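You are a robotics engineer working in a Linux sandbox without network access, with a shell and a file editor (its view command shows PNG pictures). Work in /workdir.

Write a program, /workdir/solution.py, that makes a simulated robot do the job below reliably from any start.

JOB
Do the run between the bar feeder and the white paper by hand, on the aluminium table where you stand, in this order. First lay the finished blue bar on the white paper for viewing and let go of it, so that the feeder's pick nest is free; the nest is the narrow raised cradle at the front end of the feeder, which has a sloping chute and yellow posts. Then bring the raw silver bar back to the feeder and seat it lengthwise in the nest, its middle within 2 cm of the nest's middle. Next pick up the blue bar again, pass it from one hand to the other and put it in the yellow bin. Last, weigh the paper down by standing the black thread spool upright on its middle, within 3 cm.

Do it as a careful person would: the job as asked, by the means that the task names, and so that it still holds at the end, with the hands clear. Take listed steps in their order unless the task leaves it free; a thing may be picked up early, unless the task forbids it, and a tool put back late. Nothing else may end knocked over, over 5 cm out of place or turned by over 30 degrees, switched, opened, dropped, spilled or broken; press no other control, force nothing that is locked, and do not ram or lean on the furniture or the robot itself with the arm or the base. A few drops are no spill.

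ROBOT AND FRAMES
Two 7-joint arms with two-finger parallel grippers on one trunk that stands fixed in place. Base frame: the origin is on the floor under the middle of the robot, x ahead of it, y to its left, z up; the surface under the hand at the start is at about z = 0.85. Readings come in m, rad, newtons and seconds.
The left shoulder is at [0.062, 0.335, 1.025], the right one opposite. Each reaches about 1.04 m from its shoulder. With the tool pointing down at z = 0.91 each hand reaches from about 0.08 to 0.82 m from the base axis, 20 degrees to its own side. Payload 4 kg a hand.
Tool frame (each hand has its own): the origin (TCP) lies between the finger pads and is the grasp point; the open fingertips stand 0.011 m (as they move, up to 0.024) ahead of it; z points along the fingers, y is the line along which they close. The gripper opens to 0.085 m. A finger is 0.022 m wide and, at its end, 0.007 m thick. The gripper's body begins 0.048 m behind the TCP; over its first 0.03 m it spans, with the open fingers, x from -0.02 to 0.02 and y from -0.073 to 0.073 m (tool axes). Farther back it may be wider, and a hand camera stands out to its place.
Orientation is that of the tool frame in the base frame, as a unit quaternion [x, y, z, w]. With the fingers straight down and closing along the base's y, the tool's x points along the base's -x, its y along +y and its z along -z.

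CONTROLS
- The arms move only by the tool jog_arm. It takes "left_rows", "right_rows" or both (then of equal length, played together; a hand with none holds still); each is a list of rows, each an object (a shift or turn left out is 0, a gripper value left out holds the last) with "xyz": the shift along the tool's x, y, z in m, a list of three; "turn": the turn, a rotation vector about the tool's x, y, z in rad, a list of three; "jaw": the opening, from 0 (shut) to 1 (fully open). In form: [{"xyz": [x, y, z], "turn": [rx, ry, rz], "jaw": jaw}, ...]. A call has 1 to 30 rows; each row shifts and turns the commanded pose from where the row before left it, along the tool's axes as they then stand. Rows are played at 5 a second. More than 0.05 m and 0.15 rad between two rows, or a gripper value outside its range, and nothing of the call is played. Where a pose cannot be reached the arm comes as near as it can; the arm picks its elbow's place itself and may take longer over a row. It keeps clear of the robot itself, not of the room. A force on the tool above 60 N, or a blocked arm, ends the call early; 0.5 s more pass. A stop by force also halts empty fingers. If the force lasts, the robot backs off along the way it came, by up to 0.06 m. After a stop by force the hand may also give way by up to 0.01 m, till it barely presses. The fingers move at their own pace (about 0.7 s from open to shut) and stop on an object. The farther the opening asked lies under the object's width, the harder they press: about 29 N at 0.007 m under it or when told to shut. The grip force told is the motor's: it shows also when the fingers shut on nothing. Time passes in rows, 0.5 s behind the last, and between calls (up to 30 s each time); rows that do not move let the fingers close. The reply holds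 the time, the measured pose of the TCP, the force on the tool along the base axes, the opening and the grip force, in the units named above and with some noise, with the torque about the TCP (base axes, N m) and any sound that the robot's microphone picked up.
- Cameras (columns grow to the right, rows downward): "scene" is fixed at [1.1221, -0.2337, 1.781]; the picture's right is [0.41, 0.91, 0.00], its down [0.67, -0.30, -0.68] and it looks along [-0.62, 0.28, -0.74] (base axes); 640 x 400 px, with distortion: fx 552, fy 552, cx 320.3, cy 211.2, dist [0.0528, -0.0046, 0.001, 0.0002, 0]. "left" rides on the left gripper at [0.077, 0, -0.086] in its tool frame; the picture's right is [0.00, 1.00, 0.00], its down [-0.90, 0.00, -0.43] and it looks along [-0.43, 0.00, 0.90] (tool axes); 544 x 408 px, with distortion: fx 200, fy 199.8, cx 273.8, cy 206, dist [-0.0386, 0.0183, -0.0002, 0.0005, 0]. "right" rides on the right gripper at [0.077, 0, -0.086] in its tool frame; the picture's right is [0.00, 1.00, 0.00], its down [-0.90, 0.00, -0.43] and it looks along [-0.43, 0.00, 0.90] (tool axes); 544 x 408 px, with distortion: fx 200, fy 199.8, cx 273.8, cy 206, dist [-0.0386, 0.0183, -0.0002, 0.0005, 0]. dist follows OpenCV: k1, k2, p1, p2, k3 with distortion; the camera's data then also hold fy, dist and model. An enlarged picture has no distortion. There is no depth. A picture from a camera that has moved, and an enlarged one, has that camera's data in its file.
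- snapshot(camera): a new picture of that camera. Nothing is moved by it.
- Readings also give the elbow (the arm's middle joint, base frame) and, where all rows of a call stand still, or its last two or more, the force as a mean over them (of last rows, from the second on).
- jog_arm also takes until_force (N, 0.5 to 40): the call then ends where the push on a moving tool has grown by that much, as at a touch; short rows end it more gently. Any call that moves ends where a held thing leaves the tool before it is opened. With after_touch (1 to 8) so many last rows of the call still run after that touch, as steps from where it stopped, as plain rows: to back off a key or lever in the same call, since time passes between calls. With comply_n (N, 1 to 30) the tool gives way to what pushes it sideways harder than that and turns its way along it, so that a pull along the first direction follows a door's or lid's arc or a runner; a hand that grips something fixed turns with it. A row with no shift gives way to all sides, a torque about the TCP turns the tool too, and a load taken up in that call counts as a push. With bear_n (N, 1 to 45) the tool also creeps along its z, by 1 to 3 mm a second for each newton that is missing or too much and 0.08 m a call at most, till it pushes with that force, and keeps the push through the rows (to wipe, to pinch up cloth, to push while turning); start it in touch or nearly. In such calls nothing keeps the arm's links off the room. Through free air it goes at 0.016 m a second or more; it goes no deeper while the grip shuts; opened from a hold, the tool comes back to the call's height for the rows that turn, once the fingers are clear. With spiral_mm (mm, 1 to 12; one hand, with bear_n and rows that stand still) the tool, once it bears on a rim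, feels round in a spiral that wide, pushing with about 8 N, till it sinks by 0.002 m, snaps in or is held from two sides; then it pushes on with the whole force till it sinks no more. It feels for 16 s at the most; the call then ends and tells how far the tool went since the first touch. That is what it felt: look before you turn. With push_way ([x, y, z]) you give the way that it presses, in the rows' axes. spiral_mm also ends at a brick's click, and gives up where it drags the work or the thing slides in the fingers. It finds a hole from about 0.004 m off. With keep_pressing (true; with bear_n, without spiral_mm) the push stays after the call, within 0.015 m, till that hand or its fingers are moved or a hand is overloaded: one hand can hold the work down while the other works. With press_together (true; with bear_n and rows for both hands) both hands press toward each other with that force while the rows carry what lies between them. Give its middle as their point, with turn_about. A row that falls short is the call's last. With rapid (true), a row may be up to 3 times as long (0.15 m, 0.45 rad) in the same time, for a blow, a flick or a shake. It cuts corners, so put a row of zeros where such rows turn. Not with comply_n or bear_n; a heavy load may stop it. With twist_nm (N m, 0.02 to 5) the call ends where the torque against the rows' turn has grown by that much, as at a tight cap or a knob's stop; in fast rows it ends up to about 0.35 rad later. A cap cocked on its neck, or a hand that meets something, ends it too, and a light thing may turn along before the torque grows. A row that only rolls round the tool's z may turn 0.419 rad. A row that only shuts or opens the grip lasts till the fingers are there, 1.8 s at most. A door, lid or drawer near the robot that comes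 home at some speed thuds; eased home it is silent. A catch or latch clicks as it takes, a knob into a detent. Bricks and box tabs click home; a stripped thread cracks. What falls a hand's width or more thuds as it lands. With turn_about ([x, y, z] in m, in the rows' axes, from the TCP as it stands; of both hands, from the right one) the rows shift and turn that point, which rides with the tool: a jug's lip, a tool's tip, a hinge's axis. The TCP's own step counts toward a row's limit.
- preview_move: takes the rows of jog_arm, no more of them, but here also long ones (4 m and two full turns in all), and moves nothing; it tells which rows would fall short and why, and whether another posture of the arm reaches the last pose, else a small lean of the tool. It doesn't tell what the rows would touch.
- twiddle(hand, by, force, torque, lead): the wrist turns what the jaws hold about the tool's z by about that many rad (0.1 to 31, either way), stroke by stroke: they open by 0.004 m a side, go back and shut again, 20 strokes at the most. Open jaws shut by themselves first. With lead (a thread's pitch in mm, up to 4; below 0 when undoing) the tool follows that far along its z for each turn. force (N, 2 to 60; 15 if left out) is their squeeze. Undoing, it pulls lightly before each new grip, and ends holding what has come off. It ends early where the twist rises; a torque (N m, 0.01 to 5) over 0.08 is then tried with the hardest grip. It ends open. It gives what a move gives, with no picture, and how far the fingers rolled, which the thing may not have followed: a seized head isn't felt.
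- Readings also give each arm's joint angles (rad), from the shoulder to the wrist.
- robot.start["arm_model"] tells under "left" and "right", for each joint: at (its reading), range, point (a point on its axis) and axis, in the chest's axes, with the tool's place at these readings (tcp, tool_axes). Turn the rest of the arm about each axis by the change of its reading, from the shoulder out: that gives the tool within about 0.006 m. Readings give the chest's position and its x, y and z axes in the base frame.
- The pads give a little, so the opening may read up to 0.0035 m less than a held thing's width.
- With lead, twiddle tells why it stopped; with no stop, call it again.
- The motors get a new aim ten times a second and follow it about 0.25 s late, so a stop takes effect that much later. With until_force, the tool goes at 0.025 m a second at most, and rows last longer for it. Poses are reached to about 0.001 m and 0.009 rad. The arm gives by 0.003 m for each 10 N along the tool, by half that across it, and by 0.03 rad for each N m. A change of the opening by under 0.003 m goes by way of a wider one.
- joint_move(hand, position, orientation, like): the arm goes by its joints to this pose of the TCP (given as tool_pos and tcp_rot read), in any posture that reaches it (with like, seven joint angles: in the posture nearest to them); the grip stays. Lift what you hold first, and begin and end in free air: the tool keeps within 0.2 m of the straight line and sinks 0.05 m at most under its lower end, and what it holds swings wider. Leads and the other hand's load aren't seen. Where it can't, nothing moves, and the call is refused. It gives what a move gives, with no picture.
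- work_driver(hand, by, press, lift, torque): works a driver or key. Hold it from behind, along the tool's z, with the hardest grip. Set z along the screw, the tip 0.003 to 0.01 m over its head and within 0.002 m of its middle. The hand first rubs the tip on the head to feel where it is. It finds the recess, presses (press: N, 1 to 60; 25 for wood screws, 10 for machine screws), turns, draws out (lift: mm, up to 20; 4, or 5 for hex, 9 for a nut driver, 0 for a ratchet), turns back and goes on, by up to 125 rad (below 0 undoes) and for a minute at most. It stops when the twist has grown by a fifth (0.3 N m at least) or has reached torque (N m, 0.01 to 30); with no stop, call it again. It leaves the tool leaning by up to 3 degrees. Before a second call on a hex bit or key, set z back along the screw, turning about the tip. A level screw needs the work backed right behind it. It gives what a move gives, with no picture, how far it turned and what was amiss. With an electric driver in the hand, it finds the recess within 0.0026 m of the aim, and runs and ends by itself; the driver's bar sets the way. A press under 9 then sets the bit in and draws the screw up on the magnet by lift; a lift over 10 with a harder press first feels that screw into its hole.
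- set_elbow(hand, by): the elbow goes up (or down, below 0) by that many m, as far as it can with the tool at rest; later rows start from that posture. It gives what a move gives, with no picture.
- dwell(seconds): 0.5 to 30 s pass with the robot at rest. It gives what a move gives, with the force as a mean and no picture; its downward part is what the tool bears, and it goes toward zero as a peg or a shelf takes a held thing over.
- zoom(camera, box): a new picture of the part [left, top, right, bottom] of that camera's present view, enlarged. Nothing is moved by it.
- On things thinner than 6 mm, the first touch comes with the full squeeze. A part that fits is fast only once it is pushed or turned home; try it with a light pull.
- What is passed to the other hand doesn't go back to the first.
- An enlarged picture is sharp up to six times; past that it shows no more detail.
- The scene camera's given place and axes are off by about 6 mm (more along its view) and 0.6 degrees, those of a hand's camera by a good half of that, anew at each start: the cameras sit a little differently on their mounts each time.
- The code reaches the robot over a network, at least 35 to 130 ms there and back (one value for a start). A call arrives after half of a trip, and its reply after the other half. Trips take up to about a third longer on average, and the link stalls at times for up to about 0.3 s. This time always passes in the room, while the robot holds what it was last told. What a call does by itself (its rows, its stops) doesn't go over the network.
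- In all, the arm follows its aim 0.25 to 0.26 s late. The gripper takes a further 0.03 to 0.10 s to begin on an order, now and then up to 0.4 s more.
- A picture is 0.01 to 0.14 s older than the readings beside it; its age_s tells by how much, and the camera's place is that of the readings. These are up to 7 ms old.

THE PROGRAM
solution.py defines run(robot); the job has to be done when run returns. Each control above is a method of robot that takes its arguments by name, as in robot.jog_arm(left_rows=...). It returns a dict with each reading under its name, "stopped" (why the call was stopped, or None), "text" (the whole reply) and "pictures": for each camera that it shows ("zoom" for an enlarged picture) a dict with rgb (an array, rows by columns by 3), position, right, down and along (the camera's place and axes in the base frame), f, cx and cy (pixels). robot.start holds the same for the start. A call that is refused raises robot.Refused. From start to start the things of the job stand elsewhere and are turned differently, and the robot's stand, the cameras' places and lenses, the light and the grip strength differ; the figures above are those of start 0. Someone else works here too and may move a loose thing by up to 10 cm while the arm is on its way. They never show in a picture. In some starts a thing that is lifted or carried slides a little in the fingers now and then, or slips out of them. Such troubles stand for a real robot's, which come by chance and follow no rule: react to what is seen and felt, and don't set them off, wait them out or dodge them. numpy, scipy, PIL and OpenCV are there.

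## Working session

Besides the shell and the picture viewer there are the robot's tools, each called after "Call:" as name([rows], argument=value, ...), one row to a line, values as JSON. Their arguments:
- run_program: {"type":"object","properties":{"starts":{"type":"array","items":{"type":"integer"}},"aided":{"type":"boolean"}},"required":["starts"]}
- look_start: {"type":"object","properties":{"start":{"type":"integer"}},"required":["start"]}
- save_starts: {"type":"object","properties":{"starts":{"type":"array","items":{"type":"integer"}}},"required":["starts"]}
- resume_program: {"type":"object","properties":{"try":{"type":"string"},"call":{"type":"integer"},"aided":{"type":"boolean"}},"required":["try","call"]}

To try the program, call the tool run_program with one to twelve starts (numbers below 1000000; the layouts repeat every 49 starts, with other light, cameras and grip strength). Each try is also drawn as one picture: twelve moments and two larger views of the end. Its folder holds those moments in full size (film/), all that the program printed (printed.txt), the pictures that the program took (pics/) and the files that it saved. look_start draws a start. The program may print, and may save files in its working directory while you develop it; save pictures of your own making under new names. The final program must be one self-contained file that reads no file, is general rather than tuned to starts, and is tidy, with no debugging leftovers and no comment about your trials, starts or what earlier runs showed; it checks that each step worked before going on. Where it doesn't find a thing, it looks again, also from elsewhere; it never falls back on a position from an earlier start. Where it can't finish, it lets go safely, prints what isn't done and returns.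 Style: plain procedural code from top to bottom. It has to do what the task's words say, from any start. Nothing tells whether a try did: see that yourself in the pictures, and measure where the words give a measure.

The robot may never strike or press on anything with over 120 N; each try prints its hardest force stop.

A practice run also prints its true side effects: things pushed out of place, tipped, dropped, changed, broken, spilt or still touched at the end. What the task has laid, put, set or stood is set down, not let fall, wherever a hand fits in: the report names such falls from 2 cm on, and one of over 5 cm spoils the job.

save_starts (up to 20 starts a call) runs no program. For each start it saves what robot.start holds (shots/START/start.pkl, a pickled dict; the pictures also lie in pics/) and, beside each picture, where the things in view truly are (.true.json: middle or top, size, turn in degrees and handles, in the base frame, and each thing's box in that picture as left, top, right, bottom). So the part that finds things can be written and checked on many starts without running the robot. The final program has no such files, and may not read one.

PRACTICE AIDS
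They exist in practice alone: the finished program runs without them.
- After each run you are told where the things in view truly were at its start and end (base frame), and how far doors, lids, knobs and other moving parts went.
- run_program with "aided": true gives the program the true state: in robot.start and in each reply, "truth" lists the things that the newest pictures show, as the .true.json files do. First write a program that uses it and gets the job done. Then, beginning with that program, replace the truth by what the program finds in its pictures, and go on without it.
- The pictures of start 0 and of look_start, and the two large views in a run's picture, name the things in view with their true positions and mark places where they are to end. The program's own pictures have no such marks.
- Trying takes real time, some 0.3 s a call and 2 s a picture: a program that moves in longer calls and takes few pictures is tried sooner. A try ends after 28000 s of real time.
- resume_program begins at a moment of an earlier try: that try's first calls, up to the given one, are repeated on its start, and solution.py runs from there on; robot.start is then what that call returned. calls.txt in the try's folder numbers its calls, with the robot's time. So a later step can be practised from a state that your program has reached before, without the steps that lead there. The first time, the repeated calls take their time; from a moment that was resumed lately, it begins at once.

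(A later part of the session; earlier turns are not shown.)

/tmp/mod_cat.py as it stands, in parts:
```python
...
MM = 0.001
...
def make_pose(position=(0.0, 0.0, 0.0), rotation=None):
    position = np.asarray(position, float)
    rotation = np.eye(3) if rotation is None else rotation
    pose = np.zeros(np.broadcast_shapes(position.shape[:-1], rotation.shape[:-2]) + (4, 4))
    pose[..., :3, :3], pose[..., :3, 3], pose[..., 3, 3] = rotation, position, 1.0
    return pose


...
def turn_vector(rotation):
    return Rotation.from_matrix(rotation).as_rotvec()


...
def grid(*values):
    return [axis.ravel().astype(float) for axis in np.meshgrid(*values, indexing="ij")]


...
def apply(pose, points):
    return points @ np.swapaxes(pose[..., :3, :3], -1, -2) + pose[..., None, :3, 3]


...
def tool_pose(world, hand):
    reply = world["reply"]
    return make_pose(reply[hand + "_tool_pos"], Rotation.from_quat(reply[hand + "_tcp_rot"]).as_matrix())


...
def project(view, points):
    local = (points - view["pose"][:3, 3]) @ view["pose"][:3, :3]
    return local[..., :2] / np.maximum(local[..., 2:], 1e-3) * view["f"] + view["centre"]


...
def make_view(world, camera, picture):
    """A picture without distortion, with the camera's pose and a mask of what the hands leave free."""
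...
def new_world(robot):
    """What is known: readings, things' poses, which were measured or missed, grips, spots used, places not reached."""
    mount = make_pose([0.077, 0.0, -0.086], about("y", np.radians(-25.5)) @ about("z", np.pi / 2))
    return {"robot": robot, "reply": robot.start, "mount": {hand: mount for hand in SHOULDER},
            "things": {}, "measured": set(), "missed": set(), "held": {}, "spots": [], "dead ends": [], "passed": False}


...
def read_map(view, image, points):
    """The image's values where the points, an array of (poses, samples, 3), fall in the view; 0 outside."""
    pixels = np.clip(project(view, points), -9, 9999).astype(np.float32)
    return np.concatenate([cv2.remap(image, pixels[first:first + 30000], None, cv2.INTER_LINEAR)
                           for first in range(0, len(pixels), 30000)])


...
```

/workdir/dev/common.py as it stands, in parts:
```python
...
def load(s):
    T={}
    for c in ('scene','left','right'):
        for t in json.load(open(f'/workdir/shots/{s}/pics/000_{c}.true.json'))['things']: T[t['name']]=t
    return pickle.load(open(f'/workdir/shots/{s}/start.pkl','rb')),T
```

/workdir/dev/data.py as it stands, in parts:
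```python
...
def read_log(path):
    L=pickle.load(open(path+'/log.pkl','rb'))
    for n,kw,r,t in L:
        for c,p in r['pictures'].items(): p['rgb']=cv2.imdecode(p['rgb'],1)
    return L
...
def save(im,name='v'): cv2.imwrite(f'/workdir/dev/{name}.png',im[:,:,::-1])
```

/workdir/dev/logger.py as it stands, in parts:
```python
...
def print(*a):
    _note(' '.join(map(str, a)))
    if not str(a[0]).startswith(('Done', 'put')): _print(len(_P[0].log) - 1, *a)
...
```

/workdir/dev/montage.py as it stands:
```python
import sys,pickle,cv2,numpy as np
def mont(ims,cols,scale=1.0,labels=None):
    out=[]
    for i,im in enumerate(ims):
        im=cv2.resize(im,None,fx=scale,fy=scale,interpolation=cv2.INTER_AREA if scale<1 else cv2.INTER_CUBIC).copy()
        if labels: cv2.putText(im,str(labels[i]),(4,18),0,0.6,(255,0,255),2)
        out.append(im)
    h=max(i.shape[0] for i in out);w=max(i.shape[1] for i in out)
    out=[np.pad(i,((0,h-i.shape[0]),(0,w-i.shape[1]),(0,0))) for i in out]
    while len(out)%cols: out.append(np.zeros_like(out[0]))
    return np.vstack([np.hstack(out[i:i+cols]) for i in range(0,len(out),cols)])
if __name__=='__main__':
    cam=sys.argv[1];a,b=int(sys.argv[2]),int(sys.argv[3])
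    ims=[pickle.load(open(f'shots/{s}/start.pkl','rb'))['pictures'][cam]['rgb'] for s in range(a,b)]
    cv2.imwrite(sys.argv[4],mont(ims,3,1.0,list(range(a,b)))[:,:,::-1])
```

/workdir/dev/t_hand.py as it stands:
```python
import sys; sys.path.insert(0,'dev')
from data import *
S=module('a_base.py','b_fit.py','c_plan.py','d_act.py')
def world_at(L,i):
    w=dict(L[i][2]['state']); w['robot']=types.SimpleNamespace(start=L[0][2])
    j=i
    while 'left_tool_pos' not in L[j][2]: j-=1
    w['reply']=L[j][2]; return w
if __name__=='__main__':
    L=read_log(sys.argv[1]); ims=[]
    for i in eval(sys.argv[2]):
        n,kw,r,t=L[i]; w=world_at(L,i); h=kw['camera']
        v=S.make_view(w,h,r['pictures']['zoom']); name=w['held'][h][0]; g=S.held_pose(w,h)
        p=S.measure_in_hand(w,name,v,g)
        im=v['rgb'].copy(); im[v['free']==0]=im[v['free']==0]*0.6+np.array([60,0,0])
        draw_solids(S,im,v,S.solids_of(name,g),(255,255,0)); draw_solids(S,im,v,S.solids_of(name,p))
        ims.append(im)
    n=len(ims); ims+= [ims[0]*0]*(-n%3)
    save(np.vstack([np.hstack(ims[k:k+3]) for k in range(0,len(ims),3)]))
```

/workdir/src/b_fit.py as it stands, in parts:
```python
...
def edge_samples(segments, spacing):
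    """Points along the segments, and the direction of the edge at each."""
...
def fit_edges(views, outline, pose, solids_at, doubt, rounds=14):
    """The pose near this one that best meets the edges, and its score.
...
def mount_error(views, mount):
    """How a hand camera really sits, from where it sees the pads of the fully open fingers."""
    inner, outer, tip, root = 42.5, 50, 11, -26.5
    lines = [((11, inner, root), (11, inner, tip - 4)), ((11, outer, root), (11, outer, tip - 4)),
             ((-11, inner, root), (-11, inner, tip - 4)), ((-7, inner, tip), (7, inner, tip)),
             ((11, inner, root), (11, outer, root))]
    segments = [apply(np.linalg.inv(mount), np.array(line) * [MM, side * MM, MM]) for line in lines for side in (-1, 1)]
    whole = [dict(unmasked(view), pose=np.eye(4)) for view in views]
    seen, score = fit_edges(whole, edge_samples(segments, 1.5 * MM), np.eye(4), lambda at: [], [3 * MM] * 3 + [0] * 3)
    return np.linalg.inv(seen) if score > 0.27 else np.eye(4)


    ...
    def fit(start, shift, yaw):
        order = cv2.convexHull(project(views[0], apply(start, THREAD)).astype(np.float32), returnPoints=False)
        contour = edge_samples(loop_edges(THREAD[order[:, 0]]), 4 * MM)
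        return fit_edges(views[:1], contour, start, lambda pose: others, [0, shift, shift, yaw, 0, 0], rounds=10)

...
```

```bash
cd /workdir && cp dev/solution_030.py solution.py && cat runs/031_start118/events.txt; echo; cat runs/031_start120/events.txt; grep -h " mount " runs/02*/events.txt | awk '{$1="";print}' | tr -d 'mount' | tr '\n' ' '; cat dev/t_cal.py
```

```text
9 mount [ 0.  -0.3 -1.5]
17 mount [-5.3 -0.6 -1.5]
19 measure bin x1 err [-1  1  0] sc 0.56
24 measure feeder x2 err [ 4 -3  0] sc 0.34
28 measure raw bar x2 err [ 4 -1  0] sc 0.43
28 Done: find the things on the table.
32 measure paper x2 None sc 0.31
38 measure paper x2 None sc 0.35
42 measure paper x2 None sc 0.14
50 measure paper x2 None sc 0.29
54 measure paper x2 None sc 0.10
58 measure paper x2 None sc 0.14
66 measure paper x2 None sc 0.30
80 measure paper x2 None sc 0.33
84 measure paper x2 None sc 0.11
84 Trouble: the paper can't be found.
88 measure paper x2 err [-5  0  0] sc 0.34
94 measure blue bar x3 err [ 3 -5  5] sc 0.49
94 pick blue bar by left for paper: p-30 a0.0 h6.2 op 52 in [0. 0. 1.] out [0. 0. 1.]
97 measure blue bar x1 err [ 3 -2  5] sc 0.46
103 in hand blue bar err [3 0 6] sc 0.61 moved [-0.  1.] -1 deg
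105 in hand blue bar err [-1 -1  7] sc 0.63 moved [-0.  1.] -1 deg
109 STOP row 16 (left hand) touch
109 put blue bar paper True 7.5 [2.0, -0.6, -0.9]
112 measure blue bar x1 err [-2  1 -1] sc 0.53
116 measure paper x2 err [-5  3  0] sc 0.34
116 Done: lay the blue bar on the paper.
116 pick raw bar by left for nest: p-22 a-8.0 h7.4 op 52 in [0. 0. 1.] out [0. 0. 1.]
120 measure raw bar x1 err [ 4 -3  0] sc 0.42
126 in hand raw bar err [ 2 -1  8] sc 0.53 moved [-1.  8.] -1 deg
129 in hand raw bar err [ 2 -5  5] sc 0.58 moved [-0. -0.] 0 deg
134 STOP row 4 (left hand) touch
134 put raw bar nest True 5.8 [-1.1, -0.3, -0.1]
137 measure raw bar x1 err [ 2 -4  2] sc 0.55
137 Done: seat the raw bar in the nest.

9 mount [-2.7 -0.9 -5.3]
17 mount [-5.3  1.1  2.7]
19 measure bin x1 err [-2  0  0] sc 0.71
21 measure bin x1 err [-2  1  0] sc 0.62
26 measure feeder x2 err [5 4 0] sc 0.31
30 measure raw bar x2 err [0 5 0] sc 0.37
30 Done: find the things on the table.
34 measure paper x2 None sc 0.32
40 measure paper x2 None sc 0.34
44 measure paper x2 None sc 0.14
52 measure paper x2 None sc 0.32
56 measure paper x2 None sc 0.14
60 measure paper x2 None sc 0.14
68 measure paper x2 None sc 0.35
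82 measure paper x2 None sc 0.33
86 measure paper x2 None sc 0.29
86 Trouble: the paper can't be found.
90 measure paper x2 err [4 1 0] sc 0.32
96 measure blue bar x3 err [ 2  0 10] sc 0.39
102 measure blue bar x3 err [3 5 5] sc 0.45
102 pick blue bar by left for paper: p-22 a-8.0 h5.4 op 41 in [-0.  -0.1  1. ] out [-0.  -0.1  1. ]
105 measure blue bar x1 err [5 1 4] sc 0.42
111 in hand blue bar err [3 1 8] sc 0.53 moved [-0.  2.] -1 deg
112 STOP row 11 (left hand): the held thing left the tool
113 Trouble: the blue bar slipped out of the left hand.
114 Not done: lay the blue bar on the paper.
114 Not done: seat the raw bar in the nest.
  [ 0.6 0.4 -0.5]   [-0.6 0.5 0. ]   [0.6 2.1 7.7]   [ 0.4 0.4 -1.8]   [-1.5 -1.2 -8.2]   [-2.3 4.2 -3.5]   [-0. 1. -1.5]   [ 1.6 1.3 -6.2]   [-0.5 -1.7 -1.3]   [-5.1 -1.6 2.7]   [-2.1 -1.4 4.2]   [-0.7 -3. 4.4]   [-1.5 -2.8 -2.9]   [-2.7 0.4 3.8]   [ 1.1 1. -0.9]   [-2.7 4. -2.9]   [-0.8 0.4 -1.2]   [-0. 3.6 2.5]   [ 3.6 -2.6 -4.5]   [-1.9 4.1 -5.9]   [-0.4 0.6 -3.7]   [-2.6 1.3 3.7]   [ 2.1 0.4 -3.5]   [3.5 4.4 5.5]   [-2.7 -1.1 -2.7]   [-1.1 1.5 -5. ]   [-0. -1.2 1.9]   [ 1.6 1. 10.7]   [ 0.7 1.6 -2.3]   [2. 1.1 2. ]   [-2.1 -1.4 4.2]   [-0.7 -3. 4.4]   [-5.6 1.4 2.3]   [ 0. -0.3 -5.3]   [-0.7 0.9 2.2]   [-2. -2.8 -3.6]   [-2.5 0.3 -3.3]   [-3.5 0.5 1. ]   [2.7 0.2 8.3]   [5.6 0.1 3.5]   [-3.4 -0.4 -0.5]   [1.3 2.8 1. ]   [-0.7 -0.6 3.6]   [1. 0.3 5.8]   [ 0.8 4.2 -2.7]   [-0.6 -3.6 1.1]   [ 2.6 0.4 -1.4]   [1.2 1.6 2.9]   [-0. -1.2 1.9]   [ 1.6 1. 10.7]   [ 0.4 1.5 -0.4]   [2.2 0.2 3.8]   [-5.9 -0.4 6.7]   [0.3 3.9 7.3]   [ 0.5 0.4 -6.9]   [-0.7 0.1 4.9]   [ 0.7 -0.3 3.9]   [-0.6 0.2 5.1]   [-1.8 1. -1.6]   [ 4.9 -0.7 -8.7]   [ 1.5 0.8 -3.9]   [-1.6 -3.4 -0.6]   [3.2 0.7 3.9]   [-4.4 1.4 -3.6]   [ 1.4 2.5 -0.5]   [-0.1 0.8 3.8]   [ 2.6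 1.8 -3.5]   [0.5 2.4 4.1]   [ 2.2 -3.2 2.2]   [-1.2 1.1 6.6]   [1.8 1.5 1.3]   [0.6 0.4 0.7]   [-0.3 1.5 4.7]   [3. 2.1 4.4]   [-1.9 -1.4 -2.3]   [ 2.1 1.5 -8.3]   [1.6 0.3 2.5]   [-5.6 -0.2 5.5]   [-1.4 -1.4 -2.6]   [-2. -0.5 -0. ]   [-1. -1.3 -4.5]   [ 2. 1.5 -3.8]   [ 1.7 -1.2 6.9]   [-2.1 -0. -1.8]   [-3. 2. -0.2]   [1.3 0.3 0.6]   [-2.3 -2.3 0.8]   [-2.9 4.5 -3.2]   [-0.7 -0.1 -2.5]   [ 4.9 1.7 -1.9]   [-0.3 -1.1 -3. ]   [-0.2 -0.6 -4.9]   [ 2.1 -2.5 1. ]   [4.7 1. 3.7]   [-1.3 -2.2 -4. ]   [-1.2 -2.2 -8. ]   [3. 3. 3.9]   [ 0.8 -6.1 -2.3]   [ 2.2 -0.5 4.1]   [-0.7 -0.8 0.7]   [0.7 0.1 1. ]   [1.4 1.9 1.6] from data import *
import time
S=module('a_base.py','b_fit.py')
np.set_printoptions(suppress=True,linewidth=200)
ims=[]
for s in (4,10,13,15,16,18,19,24,2,3,12,17):
    w,V=views(S,f'/workdir/runs/006_start{s}')
    F=true_pose(S,V[0]['truth'],'feeder')
    FV=[v for v in V if v['tag']=='feeder']
    E=[]
    for v in (FV[0],[v for v in V if v['tag']=='paper'][0]):
        w['reply']=v['reply'];e,sc=S.mount_error(v,S.tool_pose(w,'left'),S.opening_of(w,'left'));E.append((e,sc))
    e=E[0][0]
    out=[]
    for fix in (np.eye(4),e):
        VV=[dict(v,pose=v['pose']@fix) for v in FV]
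        P,sc=S.fit_thing(w,'feeder',VV,F,[.004,.004,.004,0,0,.01]);out.append((np.round((P-F)[:3,3]*1000,1),round(S.yaw_of(P),3),round(sc,2)))
    print(s,*[f"{np.round(e[:3,3]*1000,1)} {S.yaw_of(e):.3f} {sc:.2f} |" for e,sc in E],*out[0],'->',*out[1])
```

```bash
cd /workdir && cat dev/data.py | head -60; cat > dev/t_mount.py <<'E'
import sys; sys.path.insert(0,'/workdir/dev')
from t_hand import *
from montage import mont
np.set_printoptions(suppress=True,linewidth=200)
inner, outer, tip, root = 42.5, 50, 11, -26.5
lines = [((11, inner, root), (11, inner, tip - 4)), ((11, outer, root), (11, outer, tip - 4)),((-11, inner, root), (-11, inner, tip - 4)), ((-7, inner, tip), (7, inner, tip)),((11, inner, root), (11, outer, root))]
ims=[]
for run in ['031_start118','031_start120','026_start99']:
    L=read_log('/workdir/runs/'+run); w0=S.new_world(types.SimpleNamespace(start=L[0][2]))
    p=L[0][2]['pictures']['left']; given=np.linalg.inv(S.tool_pose(w0,'left'))@S.make_pose(p['position'],np.column_stack([p['right'],p['down'],p['along']]))
    d=np.linalg.inv(w0['mount']['left'])@given; print(run,'given-nominal',np.round(d[:3,3]*1e3,1),np.round(np.degrees(S.turn_vector(d[:3,:3])),2),p['f'],p['cx'],p['cy'])
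    idx=[i for i,(n,kw,r,t) in enumerate(L) if n=='zoom' and kw['camera']=='left'][:2]
    final=L[-1][2]['state']['mount']['left']
    for i in idx:
        w=world_at(L,i); w['mount']={'left':final,'right':final}; v=S.make_view(w,'left',L[i][2]['pictures']['zoom'])
        im=cv2.resize(np.uint8(255*(v['rgb']/255.)**0.6),None,fx=1.6,fy=1.6,interpolation=cv2.INTER_CUBIC)
        for l in lines:
            for s in (-1,1):
                q=(S.project(v,S.apply(S.tool_pose(w,'left'),np.array(l)*[1e-3,s*1e-3,1e-3]))+0.5)*1.6-0.5
                cv2.line(im,np.rint(q[0]*16).astype(int).tolist(),np.rint(q[1]*16).astype(int).tolist(),(0,255,0),1,cv2.LINE_AA,4)
        ims.append(im[130:520])
save(mont(ims,2,1))
E
OMP_NUM_THREADS=1 python3 dev/t_mount.py
```

```text
import pickle,cv2,numpy as np,types,sys,glob,importlib.util
sys.path.insert(0,'/workdir/dev')
from montage import mont
def module(*parts):
    src=''.join(open(f'/workdir/src/{p}').read() for p in parts)
    open('/tmp/mod_cat.py','w').write(src)
    m=types.ModuleType('m');exec(compile(src,'/tmp/mod_cat.py','exec'),m.__dict__);return m
def read_log(path):
    L=pickle.load(open(path+'/log.pkl','rb'))
    for n,kw,r,t in L:
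        for c,p in r['pictures'].items(): p['rgb']=cv2.imdecode(p['rgb'],1)
    return L
def views(S,path,fix=None):
    L=read_log(path); w=S.new_world(types.SimpleNamespace(start=L[0][2])); out=[];T={}
    if fix: fix(w)
    for n,kw,r,t in L:
        if 'left_tool_pos' in r: w['reply']=r
        for x in r.get('truth',[]): T[x['name']]=x
        for c,p in r['pictures'].items():
            cam=kw.get('camera',c); v=S.make_view(w,cam,p); v['tag']=t or 'start'; v['truth']=dict(T); v['reply']=w['reply']; out.append(v)
    for v in out:
        for k,x in T.items(): v['truth'].setdefault(k,x)
    return w,out
def true_pose(S,T,name):
    key={'blue bar':'finished anodised bar','raw bar':'raw aluminium bar','black spool':'thread spool','white spool':'part-used thread spool','bin':'done bin','feeder':'bar feeder','paper':'sheet of paper'}[name]
    t=T.get(key)
    if t is None: return None
    c=np.array(t.get('centre',t.get('top')),float)
    if name=='feeder': return S.make_pose(c+[-0.207,-0.095,-0.055])
    if name=='paper':
        k=np.array(t['corners']);d=k[0]-k[3];return S.flat_pose(*c,np.arctan2(d[1],d[0]))
    if name=='bin': return S.flat_pose(c[0],c[1],0.85,np.radians(t['yaw']-90))
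    if 'spool' in name: return S.make_pose(c)
    return S.flat_pose(*c,np.radians(t['yaw']+90))
def draw_solids(S,im,v,solids,col=(0,255,0)):
    import itertools
    for pose,half,r in solids:
        if half.max()>0.4: continue
        C=S.apply(pose,S.corners(half+[r,r,0]))
        for i,j in itertools.combinations(range(8),2):
            if bin(i^j).count('1')==1:
                P=np.linspace(C[i],C[j],40);vis=~S.hidden(v['pose'][:3,3],P,solids)&(((P-v['pose'][:3,3])@v['pose'][:3,2])>0.02)
                uv=S.project(v,P)
                for a in range(39):
                    if vis[a] and vis[a+1] and np.abs(uv[a:a+2]).max()<3000: cv2.line(im,tuple((uv[a]*16).astype(int)),tuple((uv[a+1]*16).astype(int)),col,1,cv2.LINE_AA,4)
    return im
def save(im,name='v'): cv2.imwrite(f'/workdir/dev/{name}.png',im[:,:,::-1])
031_start118 given-nominal [ 0.6 -0.1 -0.8] [ 0.02 -0.11 -0.08] 200.0 273.8 206.0
031_start120 given-nominal [-0.3  1.5 -0.1] [-0.13 -0.07  0.06] 200.0 273.8 206.0
026_start99 given-nominal [ 1.1  0.3 -0.2] [-0.07 -0.01  0.03] 200.0 273.8 206.0
```

View /workdir/dev/v.png

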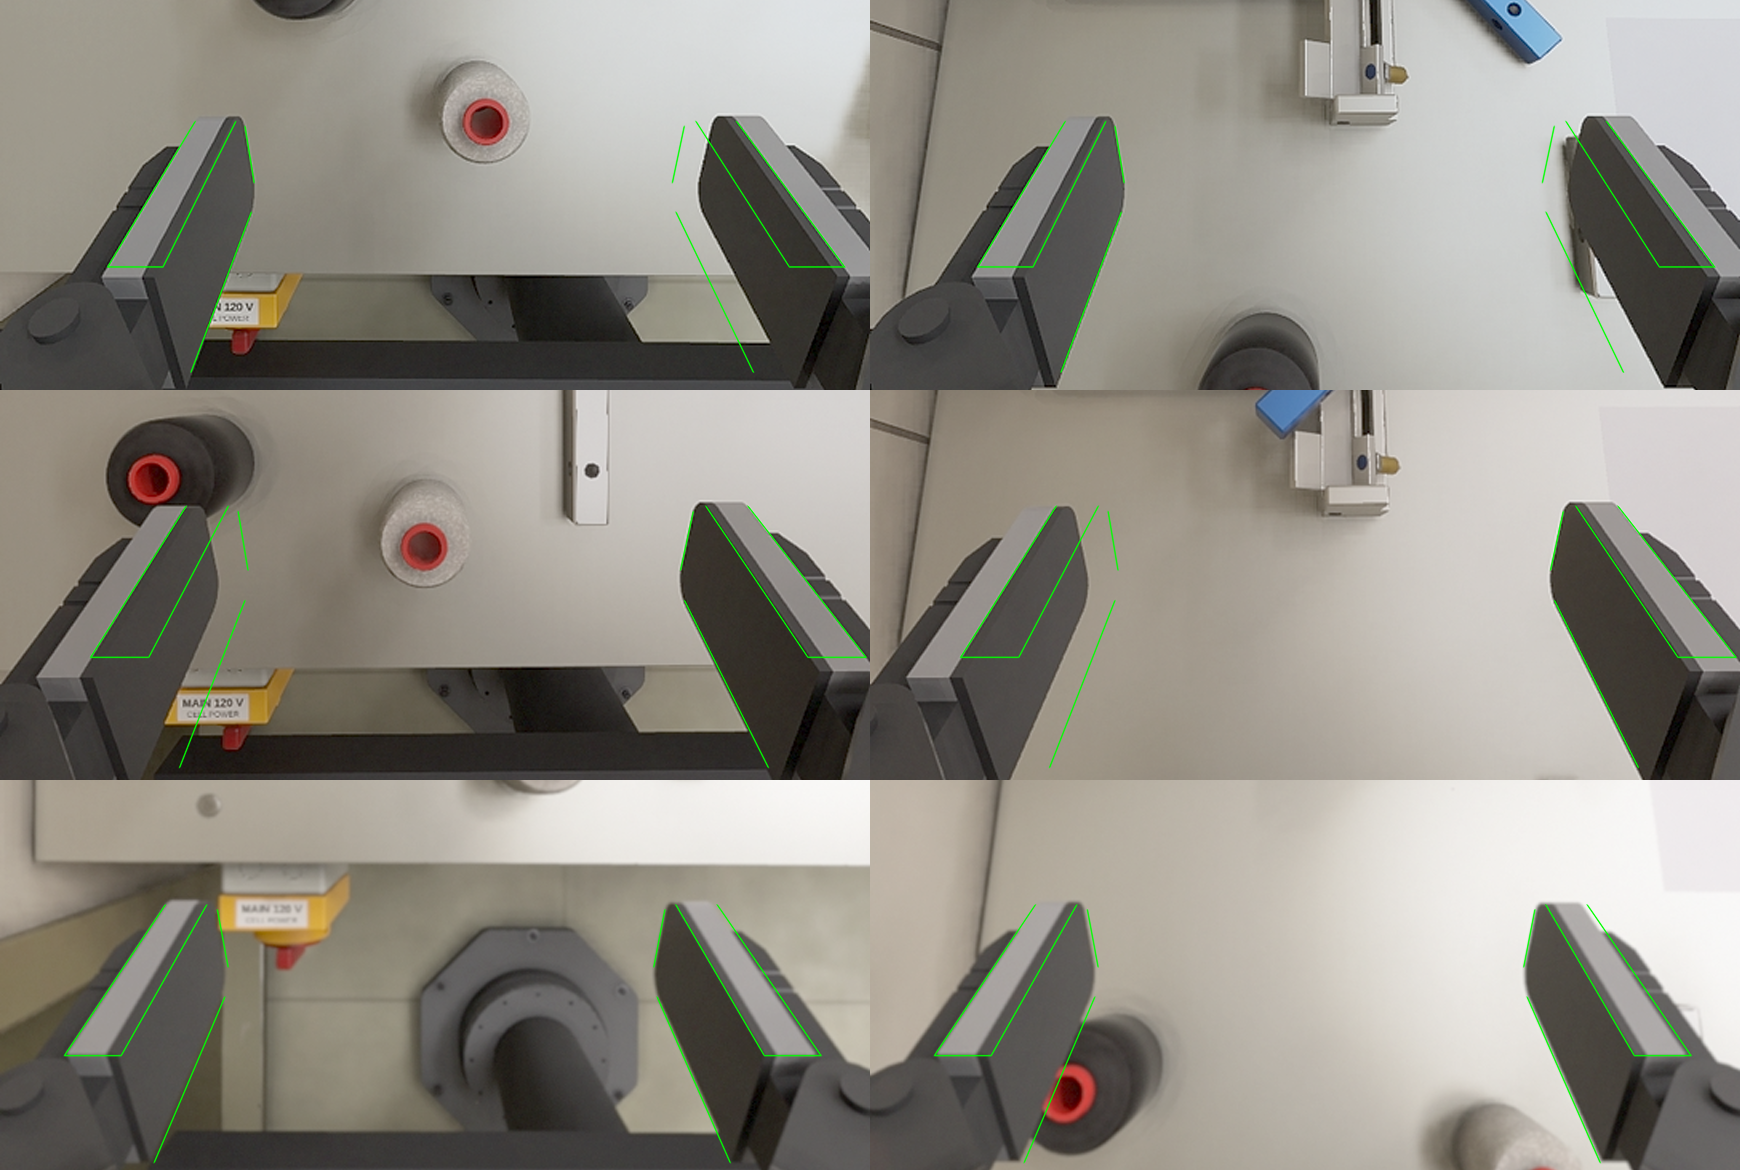

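```bash
cd /workdir && cat > dev/mk_pads.py <<'E'
import sys; sys.path.insert(0,'/workdir/dev')
from t_hand import *
out=[]
for f in sorted(glob.glob('/workdir/runs/0[123]*/log.pkl')):
    L=pickle.load(open(f,'rb'))
    for hand in ('left','right'):
        idx=[i for i,(n,kw,r,t) in enumerate(L) if n=='zoom' and kw['camera']==hand and t.endswith('survey/close_view')][:2]
        if len(idx)<2: continue
        vs=[]
        for i in idx:
            w=world_at(L,i); p=L[i][2]['pictures']['zoom']; v=S.make_view(w,hand,dict(p,rgb=cv2.imdecode(p['rgb'],1))); v['rgb']=p['rgb']; v['free']=None; vs.append(v)
        out.append((f.split('/')[-2],hand,vs))
pickle.dump(out,open('/tmp/pads.pkl','wb')); print(len(out))
E
OMP_NUM_THREADS=1 python3 dev/mk_pads.py
python3 - <<'E'
p='/workdir/src/b_fit.py'; s=open(p).read()
old='''    seen, score = fit_edges(whole, edge_samples(segments, 1.5 * MM), np.eye(4), lambda at: [], [3 * MM] * 3 + [0] * 3)
    return np.linalg.inv(seen) if score > 0.27 else np.eye(4)
'''
new='''    pads, starts = edge_samples(segments, 1.5 * MM), np.column_stack(grid((-4, 0, 4), (-2, 2), (-12, -4, 4, 12))) * MM
    fits = [fit_edges(whole, pads, make_pose(start), lambda at: [], [2 * MM] * 3 + [0] * 3) for start in starts]
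    seen, score = max(fits, key=lambda fit: fit[1])
    return np.linalg.inv(seen) if score > 0.27 else np.eye(4)
'''
assert old in s
open(p,'w').write(s.replace(old,new))
E
cat > dev/t_mount2.py <<'E'
import sys,time; sys.path.insert(0,'/workdir/dev')
from t_hand import *
np.set_printoptions(suppress=True,linewidth=200)
D=pickle.load(open('/tmp/pads.pkl','rb')); M=S.new_world(types.SimpleNamespace(start={}))['mount']['left']
real=S.fit_edges; F=[]
def rec(*a,**k):
    r=real(*a,**k); F.append((r,a)); return r
S.fit_edges=rec; rows=[]
for run,hand,vs in D[int(sys.argv[1])::2]:
    for v in vs: v['rgb']=cv2.imdecode(v['rgb'],1); v['free']=np.ones(v['rgb'].shape[:2],np.uint8)
    F.clear(); t=time.time(); new=S.mount_error(vs,M); t=time.time()-t
    a=F[0][1]; old,so=real(a[0],a[1],np.eye(4),a[3],[.003]*3+[0]*3); old=np.linalg.inv(old)
    best=max(r[1] for r,_ in F); near=[np.linalg.norm(r[0][:3,3]+new[:3,3])<0.0015 for r,_ in F]
    second=max([r[1] for (r,_),n in zip(F,near) if not n],default=0)
    d=np.linalg.norm((new-old)[:3,3])*1e3; rows.append((best,second,sum(near),t))
    if d>1 or sum(near)<4 or best-second<0.08: print(run,hand,'new',np.round(new[:3,3]*1e3,1),round(best,2),'hits',sum(near),'second',round(second,2),'old',np.round(old[:3,3]*1e3,1),round(so,2))
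print(len(rows),np.round(np.percentile(rows,[0,5,50,95,100],axis=0),2))
E
(OMP_NUM_THREADS=1 python3 dev/t_mount2.py 0 > /tmp/m0.txt 2>&1 &  OMP_NUM_THREADS=1 python3 dev/t_mount2.py 1 > /tmp/m1.txt 2>&1; wait); cat /tmp/m0.txt /tmp/m1.txt
```

```text
154
011_start28 left new [1.9 1.2 8.1] 0.47 hits 10 second 0.4 old [1.9 1.2 8.1] 0.47
011_start29 left new [-3.1 -1.7 -9.1] 0.42 hits 3 second 0.42 old [-0.3  0.1 -1.9] 0.42
011_start3 left new [-0.3 -0.4 -5.6] 0.4 hits 10 second 0.38 old [-0.3 -0.4 -5.6] 0.4
011_start30 left new [-1.8  1.2 -3.6] 0.46 hits 11 second 0.41 old [-1.8  1.2 -3.6] 0.46
011_start31 left new [ -3.6   1.2 -10.3] 0.43 hits 2 second 0.43 old [-0.8  2.5 -2.3] 0.43
011_start33 left new [2.1 4.  4.3] 0.43 hits 10 second 0.43 old [2.1 4.  4.3] 0.43
011_start34 left new [-4.2 -2.7 -8.2] 0.44 hits 2 second 0.43 old [-1.5 -0.9 -1.7] 0.43
011_start36 left new [-0.1 -2.2 -9.8] 0.48 hits 5 second 0.46 old [ 2.5 -0.3 -2.4] 0.46
011_start37 left new [-0.3  0.4  2. ] 0.45 hits 13 second 0.41 old [-0.3  0.4  2. ] 0.45
011_start38 left new [ 0.5 -2.  -1.6] 0.44 hits 15 second 0.4 old [ 0.5 -2.  -1.6] 0.44
011_start39 left new [ 1.4  2.9 -0.2] 0.45 hits 9 second 0.42 old [ 1.4  2.9 -0.2] 0.45
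011_start5 left new [-1.5  1.1 -5.9] 0.45 hits 8 second 0.42 old [-1.5  1.1 -5.9] 0.45
016_start1 left new [ -2.2  -1.6 -10.3] 0.44 hits 3 second 0.42 old [ 0.3 -0.1 -3.5] 0.42
016_start10 left new [ 2.2 -1.7 -2.4] 0.43 hits 14 second 0.4 old [ 2.2 -1.7 -2.4] 0.43
016_start16 left new [-0.6  0.5  0.1] 0.44 hits 14 second 0.41 old [-0.6  0.5  0.1] 0.44
016_start28 left new [1.9 1.1 8.1] 0.47 hits 10 second 0.4 old [1.9 1.1 8.1] 0.47
016_start3 left new [-0.3 -0.4 -5.6] 0.4 hits 10 second 0.38 old [-0.3 -0.4 -5.6] 0.4
016_start32 left new [-2.2  1.9 -3.7] 0.46 hits 9 second 0.41 old [-2.2  1.9 -3.7] 0.46
016_start35 left new [2.7 1.8 5.1] 0.43 hits 11 second 0.38 old [2.7 1.8 5.1] 0.43
016_start36 left new [ -0.1  -2.1 -10. ] 0.48 hits 5 second 0.46 old [ 2.5 -0.3 -2.4] 0.46
018_start10 left new [ 2.2 -1.7 -2.4] 0.43 hits 14 second 0.4 old [ 2.2 -1.7 -2.4] 0.43
018_start36 left new [-0.1 -2.1 -9.9] 0.47 hits 5 second 0.44 old [ 2.5 -0.3 -2.4] 0.44
019_start10 left new [ 2.2 -1.8 -2.4] 0.43 hits 14 second 0.4 old [ 2.2 -1.8 -2.4] 0.43
019_start16 left new [-0.5  0.4  0.2] 0.43 hits 13 second 0.42 old [-0.5  0.4  0.2] 0.43
019_start5 left new [-1.5  1.1 -5.9] 0.45 hits 8 second 0.42 old [-1.5  1.1 -5.9] 0.45
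020_start16 left new [-0.6  0.5  0. ] 0.43 hits 15 second 0.41 old [-0.6  0.5  0. ] 0.43
020_start22 left new [ 0.4  0.4 -1.8] 0.43 hits 14 second 0.42 old [ 0.4  0.4 -1.8] 0.43
021_start51 left new [-2.3  4.2 -3.5] 0.44 hits 9 second 0.44 old [-2.3  4.2 -3.5] 0.44
021_start53 left new [ 1.6  1.3 -6.2] 0.46 hits 13 second 0.4 old [ 1.6  1.3 -6.2] 0.46
021_start55 left new [-5.1 -1.6  2.7] 0.42 hits 9 second 0.38 old [-5.1 -1.6  2.7] 0.42
021_start57 left new [-0.7 -3.   4.5] 0.46 hits 15 second 0.39 old [-0.7 -3.   4.4] 0.46
021_start61 left new [-5.6 -1.4 -2.9] 0.45 hits 3 second 0.42 old [-2.7  0.4  3.8] 0.42
021_start62 left new [-2.7  4.  -2.9] 0.45 hits 9 second 0.41 old [-2.7  4.  -2.9] 0.45
021_start64 left new [-0.   3.6  2.5] 0.47 hits 9 second 0.41 old [-0.   3.6  2.5] 0.47
021_start68 left new [3.5 4.4 5.5] 0.43 hits 10 second 0.37 old [3.5 4.4 5.5] 0.43
021_start70 left new [-1.1  1.5 -5. ] 0.45 hits 13 second 0.44 old [-1.1  1.5 -5. ] 0.45
021_start75 left new [ 1.6  1.  10.7] 0.44 hits 10 second 0.38 old [ 1.6  1.  10.7] 0.44
022_start56 left new [2.  1.1 2. ] 0.43 hits 11 second 0.43 old [2.  1.1 2. ] 0.43
022_start57 left new [-0.7 -3.   4.4] 0.46 hits 15 second 0.38 old [-0.7 -3.   4.4] 0.46
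022_start58 left new [ 0.  -0.3 -5.3] 0.48 hits 14 second 0.42 old [ 0.  -0.3 -5.3] 0.48
022_start60 left new [-2.  -2.8 -3.6] 0.47 hits 13 second 0.41 old [-2.  -2.8 -3.6] 0.47
022_start63 left new [-3.5  0.5  1. ] 0.44 hits 12 second 0.41 old [-3.5  0.5  1. ] 0.44
022_start69 left new [5.6 0.1 3.5] 0.43 hits 8 second 0.43 old [5.6 0.1 3.5] 0.43
022_start71 left new [1.3 2.8 1. ] 0.47 hits 10 second 0.41 old [1.3 2.8 1. ] 0.47
022_start72 left new [1.  0.3 5.8] 0.44 hits 12 second 0.38 old [1.  0.3 5.8] 0.44
022_start73 left new [-0.6 -3.6  1.1] 0.44 hits 12 second 0.42 old [-0.6 -3.6  1.1] 0.44
022_start74 left new [1.2 1.6 2.9] 0.45 hits 11 second 0.41 old [1.2 1.6 2.9] 0.45
022_start75 left new [ 1.6  1.  10.7] 0.44 hits 9 second 0.37 old [ 1.6  1.  10.7] 0.44
022_start76 left new [-0.4 -1.7 -3.1] 0.45 hits 7 second 0.43 old [2.2 0.2 3.8] 0.43
025_start142 left new [0.3 3.9 7.3] 0.43 hits 9 second 0.41 old [0.3 3.9 7.3] 0.43
025_start191 left new [-0.7  0.1  4.9] 0.42 hits 12 second 0.41 old [-0.7  0.1  4.9] 0.42
025_start49 left new [-0.6  0.2  5.1] 0.45 hits 13 second 0.4 old [-0.6  0.2  5.1] 0.45
025_start50 left new [  2.8  -2.  -16.3] 0.43 hits 1 second 0.38 old [ 4.9 -0.7 -8.7] 0.38
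025_start52 left new [-4.6 -4.4 -8.7] 0.42 hits 2 second 0.37 old [-1.6 -3.4 -0.6] 0.37
025_start54 left new [-1.5  4.3  5. ] 0.46 hits 6 second 0.45 old [-4.4  1.4 -3.6] 0.45
025_start59 left new [-2.6 -0.7 -2.6] 0.46 hits 6 second 0.42 old [-0.1  0.8  3.8] 0.42
025_start65 left new [-2.   1.  -2.4] 0.46 hits 8 second 0.43 old [0.5 2.4 4.1] 0.43
025_start81 left new [0.6 0.4 0.7] 0.46 hits 11 second 0.4 old [0.6 0.4 0.7] 0.46
025_start82 left new [ 0.5  0.4 -2.4] 0.44 hits 10 second 0.43 old [3.  2.1 4.4] 0.43
025_start93 left new [ -0.5   0.3 -16.4] 0.45 hits 1 second 0.41 old [ 2.1  1.5 -8.3] 0.41
026_start101 left new [-5.6 -0.2  5.5] 0.45 hits 7 second 0.39 old [-5.6 -0.2  5.5] 0.45
026_start103 left new [-2.  -0.5 -0.1] 0.45 hits 12 second 0.41 old [-2.  -0.5 -0. ] 0.45
026_start108 left new [ 2.   1.5 -3.8] 0.41 hits 11 second 0.38 old [ 2.   1.5 -3.8] 0.41
026_start122 left new [-2.1 -0.  -1.8] 0.47 hits 11 second 0.4 old [-2.1 -0.  -1.8] 0.47
026_start240 left new [1.3 0.3 0.5] 0.43 hits 13 second 0.41 old [1.3 0.3 0.6] 0.43
026_start83 left new [-2.9  4.5 -3.2] 0.45 hits 7 second 0.45 old [-2.9  4.5 -3.2] 0.45
026_start85 left new [-0.2 -0.6 -4.9] 0.48 hits 14 second 0.42 old [-0.2 -0.6 -4.9] 0.48
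026_start86 left new [ 2.3 -0.8 -3.4] 0.42 hits 10 second 0.42 old [4.7 1.  3.7] 0.42
026_start87 left new [-1.2 -2.2 -8. ] 0.4 hits 13 second 0.37 old [-1.2 -2.2 -8. ] 0.4
026_start99 left new [-3.3 -2.4 -6. ] 0.44 hits 4 second 0.43 old [-0.7 -0.8  0.7] 0.43
031_start118 left new [-7.4  1.1  5.8] 0.47 hits 7 second 0.38 old [-5.3 -0.6 -1.5] 0.37
031_start120 left new [-2.4  2.4 10. ] 0.4 hits 6 second 0.38 old [-5.3  1.1  2.7] 0.38
77 [[ 0.4   0.35  1.    0.99]
 [ 0.41  0.37  2.    1.02]
 [ 0.45  0.41 10.    1.12]
 [ 0.48  0.45 14.2   1.24]
 [ 0.5   0.46 15.    1.28]]
011_start29 right new [-2.3 -3.2  3.4] 0.44 hits 13 second 0.4 old [-2.3 -3.2  3.4] 0.44
011_start30 right new [-2.8 -3.9 -9.4] 0.43 hits 2 second 0.41 old [-0.4 -2.3 -2.5] 0.41
011_start31 right new [-0.4 -3.1  2.8] 0.41 hits 12 second 0.39 old [-0.4 -3.1  2.8] 0.41
011_start33 right new [-0.3 -0.2  7.5] 0.44 hits 12 second 0.43 old [-0.3 -0.2  7.5] 0.44
011_start34 right new [-0.1 -0.7 -5.6] 0.43 hits 8 second 0.41 old [2.5 0.7 2.3] 0.41
011_start37 right new [ 1.4 -2.7  3.6] 0.45 hits 11 second 0.4 old [ 1.4 -2.7  3.6] 0.45
011_start38 right new [-0.2 -1.5  2.2] 0.43 hits 12 second 0.42 old [-0.2 -1.5  2.2] 0.42
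011_start39 right new [ -4.2  -0.1 -13.1] 0.42 hits 3 second 0.4 old [-1.3  1.5 -5.2] 0.4
011_start5 right new [-4.1  0.6 -8.5] 0.44 hits 3 second 0.43 old [-1.3  2.1 -0.9] 0.43
016_start1 right new [ 3.   4.3 -2.2] 0.42 hits 11 second 0.41 old [ 3.   4.3 -2.2] 0.42
016_start10 right new [-2.9 -3.2 -5.2] 0.45 hits 5 second 0.43 old [-0.1 -1.2  2. ] 0.42
016_start16 right new [-2.1 -1.2 -8.1] 0.46 hits 5 second 0.41 old [ 0.6  0.4 -0.5] 0.4
016_start32 right new [-0.2  0.5 -1.1] 0.42 hits 12 second 0.39 old [-0.2  0.5 -1.1] 0.42
016_start35 right new [-1.6 -3.3 -4.7] 0.45 hits 5 second 0.4 old [ 1.1 -1.9  3.1] 0.4
018_start10 right new [-2.9 -3.2 -5.2] 0.45 hits 5 second 0.43 old [-0.1 -1.2  2. ] 0.43
018_start36 right new [ 1.1 -4.  -0.6] 0.49 hits 15 second 0.42 old [ 1.2 -4.  -0.6] 0.49
019_start10 right new [-2.9 -3.2 -5.2] 0.45 hits 5 second 0.43 old [-0.1 -1.2  2. ] 0.43
019_start16 right new [-2.1 -1.2 -8.1] 0.46 hits 5 second 0.4 old [ 0.6  0.4 -0.5] 0.4
019_start5 right new [-4.1  0.4 -8.1] 0.44 hits 3 second 0.42 old [-1.6  1.9 -1.5] 0.42
020_start16 right new [-2.1 -1.2 -8.1] 0.46 hits 5 second 0.4 old [ 0.6  0.4 -0.5] 0.4
020_start22 right new [0.6 2.1 7.7] 0.44 hits 9 second 0.38 old [0.6 2.1 7.7] 0.44
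021_start51 right new [-1.6 -1.2 -8.2] 0.41 hits 12 second 0.38 old [-1.5 -1.2 -8.2] 0.41
021_start53 right new [-2.8 -0.2 -9.9] 0.42 hits 4 second 0.4 old [-0.   1.  -1.5] 0.39
021_start55 right new [ -3.3  -2.8 -10.3] 0.43 hits 3 second 0.38 old [-0.5 -1.7 -1.3] 0.36
021_start57 right new [-2.1 -1.4  4.2] 0.42 hits 13 second 0.38 old [-2.1 -1.4  4.2] 0.42
021_start61 right new [ -4.4  -4.7 -10.3] 0.44 hits 1 second 0.42 old [-1.5 -2.8 -2.9] 0.42
021_start62 right new [ 1.1  1.  -0.9] 0.42 hits 11 second 0.4 old [ 1.1  1.  -0.9] 0.42
021_start64 right new [-0.8  0.4 -1.2] 0.43 hits 12 second 0.41 old [-0.8  0.4 -1.2] 0.43
021_start66 right new [ 3.6 -2.6 -4.5] 0.42 hits 13 second 0.4 old [ 3.6 -2.6 -4.5] 0.42
021_start67 right new [ -3.   -0.7 -11.1] 0.43 hits 3 second 0.41 old [-0.4  0.6 -3.7] 0.4
021_start68 right new [ 2.1  0.4 -3.5] 0.42 hits 12 second 0.41 old [ 2.1  0.4 -3.5] 0.41
021_start70 right new [-2.7 -1.1 -2.7] 0.44 hits 12 second 0.38 old [-2.7 -1.1 -2.7] 0.44
021_start75 right new [-0.  -1.3  1.9] 0.42 hits 14 second 0.4 old [-0.  -1.2  1.9] 0.42
022_start56 right new [ 0.7  1.6 -2.3] 0.42 hits 12 second 0.41 old [ 0.7  1.6 -2.3] 0.42
022_start57 right new [-2.1 -1.4  4.2] 0.43 hits 14 second 0.38 old [-2.1 -1.4  4.2] 0.43
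022_start58 right new [-5.6  1.4  2.3] 0.42 hits 3 second 0.42 old [-5.6  1.4  2.3] 0.42
022_start60 right new [-4.3  4.5 12.7] 0.42 hits 1 second 0.41 old [-0.7  0.9  2.2] 0.41
022_start63 right new [-2.5  0.3 -3.3] 0.41 hits 11 second 0.38 old [-2.5  0.3 -3.3] 0.41
022_start71 right new [-6.5 -1.3 -8.7] 0.42 hits 2 second 0.4 old [-3.4 -0.4 -0.5] 0.37
022_start72 right new [-0.7 -0.6  3.6] 0.42 hits 11 second 0.41 old [-0.7 -0.6  3.6] 0.42
022_start73 right new [ 0.8  4.2 -2.7] 0.47 hits 10 second 0.43 old [ 0.8  4.2 -2.7] 0.47
022_start74 right new [ 2.6  0.4 -1.4] 0.46 hits 13 second 0.38 old [ 2.6  0.4 -1.4] 0.46
022_start75 right new [-0.  -1.2  1.9] 0.42 hits 14 second 0.4 old [-0.  -1.2  1.9] 0.42
022_start76 right new [-2.2  0.2 -7.5] 0.45 hits 6 second 0.42 old [ 0.4  1.5 -0.4] 0.42
025_start191 right new [ 0.5  0.4 -6.9] 0.4 hits 13 second 0.4 old [ 0.5  0.4 -6.9] 0.4
025_start49 right new [ 0.7 -0.2  3.8] 0.42 hits 12 second 0.4 old [ 0.7 -0.3  3.9] 0.42
025_start50 right new [-4.4 -0.3 -8.6] 0.44 hits 2 second 0.42 old [-1.8  1.  -1.6] 0.42
025_start52 right new [ -1.2  -0.6 -12. ] 0.42 hits 3 second 0.4 old [ 1.5  0.8 -3.9] 0.39
025_start54 right new [3.2 0.7 3.9] 0.47 hits 11 second 0.39 old [3.2 0.7 3.9] 0.47
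025_start59 right new [ 1.4  2.5 -0.5] 0.43 hits 10 second 0.43 old [ 1.4  2.5 -0.5] 0.43
025_start65 right new [  0.3   0.5 -10.5] 0.43 hits 6 second 0.42 old [ 2.6  1.8 -3.5] 0.42
025_start80 right new [ 2.2 -3.2  2.2] 0.44 hits 13 second 0.41 old [ 2.2 -3.2  2.2] 0.44
025_start81 right new [1.8 1.5 1.3] 0.43 hits 11 second 0.41 old [1.8 1.5 1.3] 0.43
025_start93 right new [ -4.8  -2.9 -10.5] 0.44 hits 1 second 0.41 old [-1.9 -1.4 -2.3] 0.41
026_start101 right new [-1.  -1.1 -5.5] 0.44 hits 6 second 0.39 old [1.6 0.3 2.5] 0.39
026_start103 right new [-3.9 -2.9 -9.6] 0.45 hits 3 second 0.41 old [-1.4 -1.4 -2.6] 0.41
026_start108 right new [ -3.4  -2.7 -11.4] 0.46 hits 3 second 0.37 old [-1.  -1.3 -4.5] 0.37
026_start122 right new [ 1.7 -1.2  6.9] 0.47 hits 13 second 0.41 old [ 1.7 -1.2  6.9] 0.47
026_start240 right new [-5.9  0.4 -7.6] 0.42 hits 2 second 0.38 old [-3.   2.  -0.2] 0.37
026_start83 right new [-5.3 -4.  -7. ] 0.43 hits 2 second 0.43 old [-2.3 -2.3  0.8] 0.43
026_start84 right new [-3.2 -1.5 -9.4] 0.43 hits 3 second 0.42 old [-0.7 -0.1 -2.5] 0.42
026_start85 right new [  2.4  -2.8 -10.3] 0.43 hits 4 second 0.43 old [-0.3 -1.1 -3. ] 0.43
026_start86 right new [ 4.5 -0.7  7.8] 0.45 hits 11 second 0.44 old [ 2.1 -2.5  1. ] 0.44
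026_start87 right new [-1.3 -2.2 -4. ] 0.43 hits 13 second 0.42 old [-1.3 -2.2 -4. ] 0.42
026_start88 right new [3.  3.  3.9] 0.43 hits 11 second 0.43 old [3.  3.  3.9] 0.43
026_start99 right new [ 2.2 -0.5  4.1] 0.42 hits 12 second 0.4 old [ 2.2 -0.5  4.1] 0.42
031_start118 right new [-2.7 -2.  -9.2] 0.43 hits 3 second 0.42 old [ 0.  -0.3 -1.5] 0.42
031_start120 right new [-2.7 -0.9 -5.3] 0.41 hits 11 second 0.39 old [-2.7 -0.9 -5.3] 0.41
77 [[ 0.4   0.35  1.    0.97]
 [ 0.41  0.38  2.    1.  ]
 [ 0.43  0.41 11.    1.08]
 [ 0.49  0.43 14.2   1.21]
 [ 0.5   0.44 15.    1.32]]
```

```bash
cd /workdir && cat > dev/t_mount3.py <<'E'
import sys,time; sys.path.insert(0,'/workdir/dev')
from t_hand import *
from montage import mont
D=pickle.load(open('/tmp/pads.pkl','rb')); M=S.new_world(types.SimpleNamespace(start={}))['mount']['left']; MM=1e-3
inner, outer, tip, root = 42.5, 50, 11, -26.5
lines = [((11, inner, root), (11, inner, tip - 4)), ((11, outer, root), (11, outer, tip - 4)),((-11, inner, root), (-11, inner, tip - 4)), ((-7, inner, tip), (7, inner, tip)),((11, inner, root), (11, outer, root))]
def outline(lines): return S.edge_samples([S.apply(np.linalg.inv(M), np.array(line) * [MM, side * MM, MM]) for line in lines for side in (-1, 1)],1.5*MM)
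out=[];seen=set()
for run,hand,vs in D:
    key=(run.split('start')[1],hand)
    if key in seen: continue
    seen.add(key)
    for v in vs: v['rgb']=cv2.imdecode(v['rgb'],1); v['free']=np.ones(v['rgb'].shape[:2],np.uint8); v['pose']=np.eye(4)
    old,so=S.fit_edges(vs,outline(lines),np.eye(4),lambda at:[],[.003]*3+[0]*3)
    for v in vs: v['maps']={}
    out.append((run,hand,vs,old))
pickle.dump(out,open('/tmp/pads2.pkl','wb')); print(len(out))
# mean pictures unwrapped on the pad's top plane (x=11) and inner plane (y=42.5)
ims=[]
for side in (-1,1):
  for plane in (0,1):
    a,z=np.meshgrid(np.arange(30,66,0.1) if plane==0 else np.arange(-18,18,0.1),np.arange(18,-42,-0.1))
    P=np.dstack([0*a+11,side*a,z] if plane==0 else [a,0*a+side*42.5,z])*MM
    im=np.median([S.read_map(vs[1],vs[1]['rgb'],S.apply(old@np.linalg.inv(M),P)) for r,h,vs,old in out],0)
    im=np.uint8(255*(im/255)**0.6)
    for k in range(0,360,10):
        val=a[0,k]; cv2.line(im,(k,0),(k,14 if round(val)%5==0 else 6),(255,0,0),1)
        if round(val)%5==0: cv2.putText(im,str(round(val)),(k-8,28),0,0.4,(255,0,0),1)
    for k in range(0,600,10):
        val=z[k,0]; cv2.line(im,(0,k),(14 if round(val)%5==0 else 6,k),(255,0,0),1)
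        if round(val)%5==0: cv2.putText(im,str(round(val)),(16,k+4),0,0.4,(255,0,0),1)
    ims.append(im)
save(mont(ims,4,1.2))
E
OMP_NUM_THREADS=1 python3 dev/t_mount3.py
```

```text
132
```

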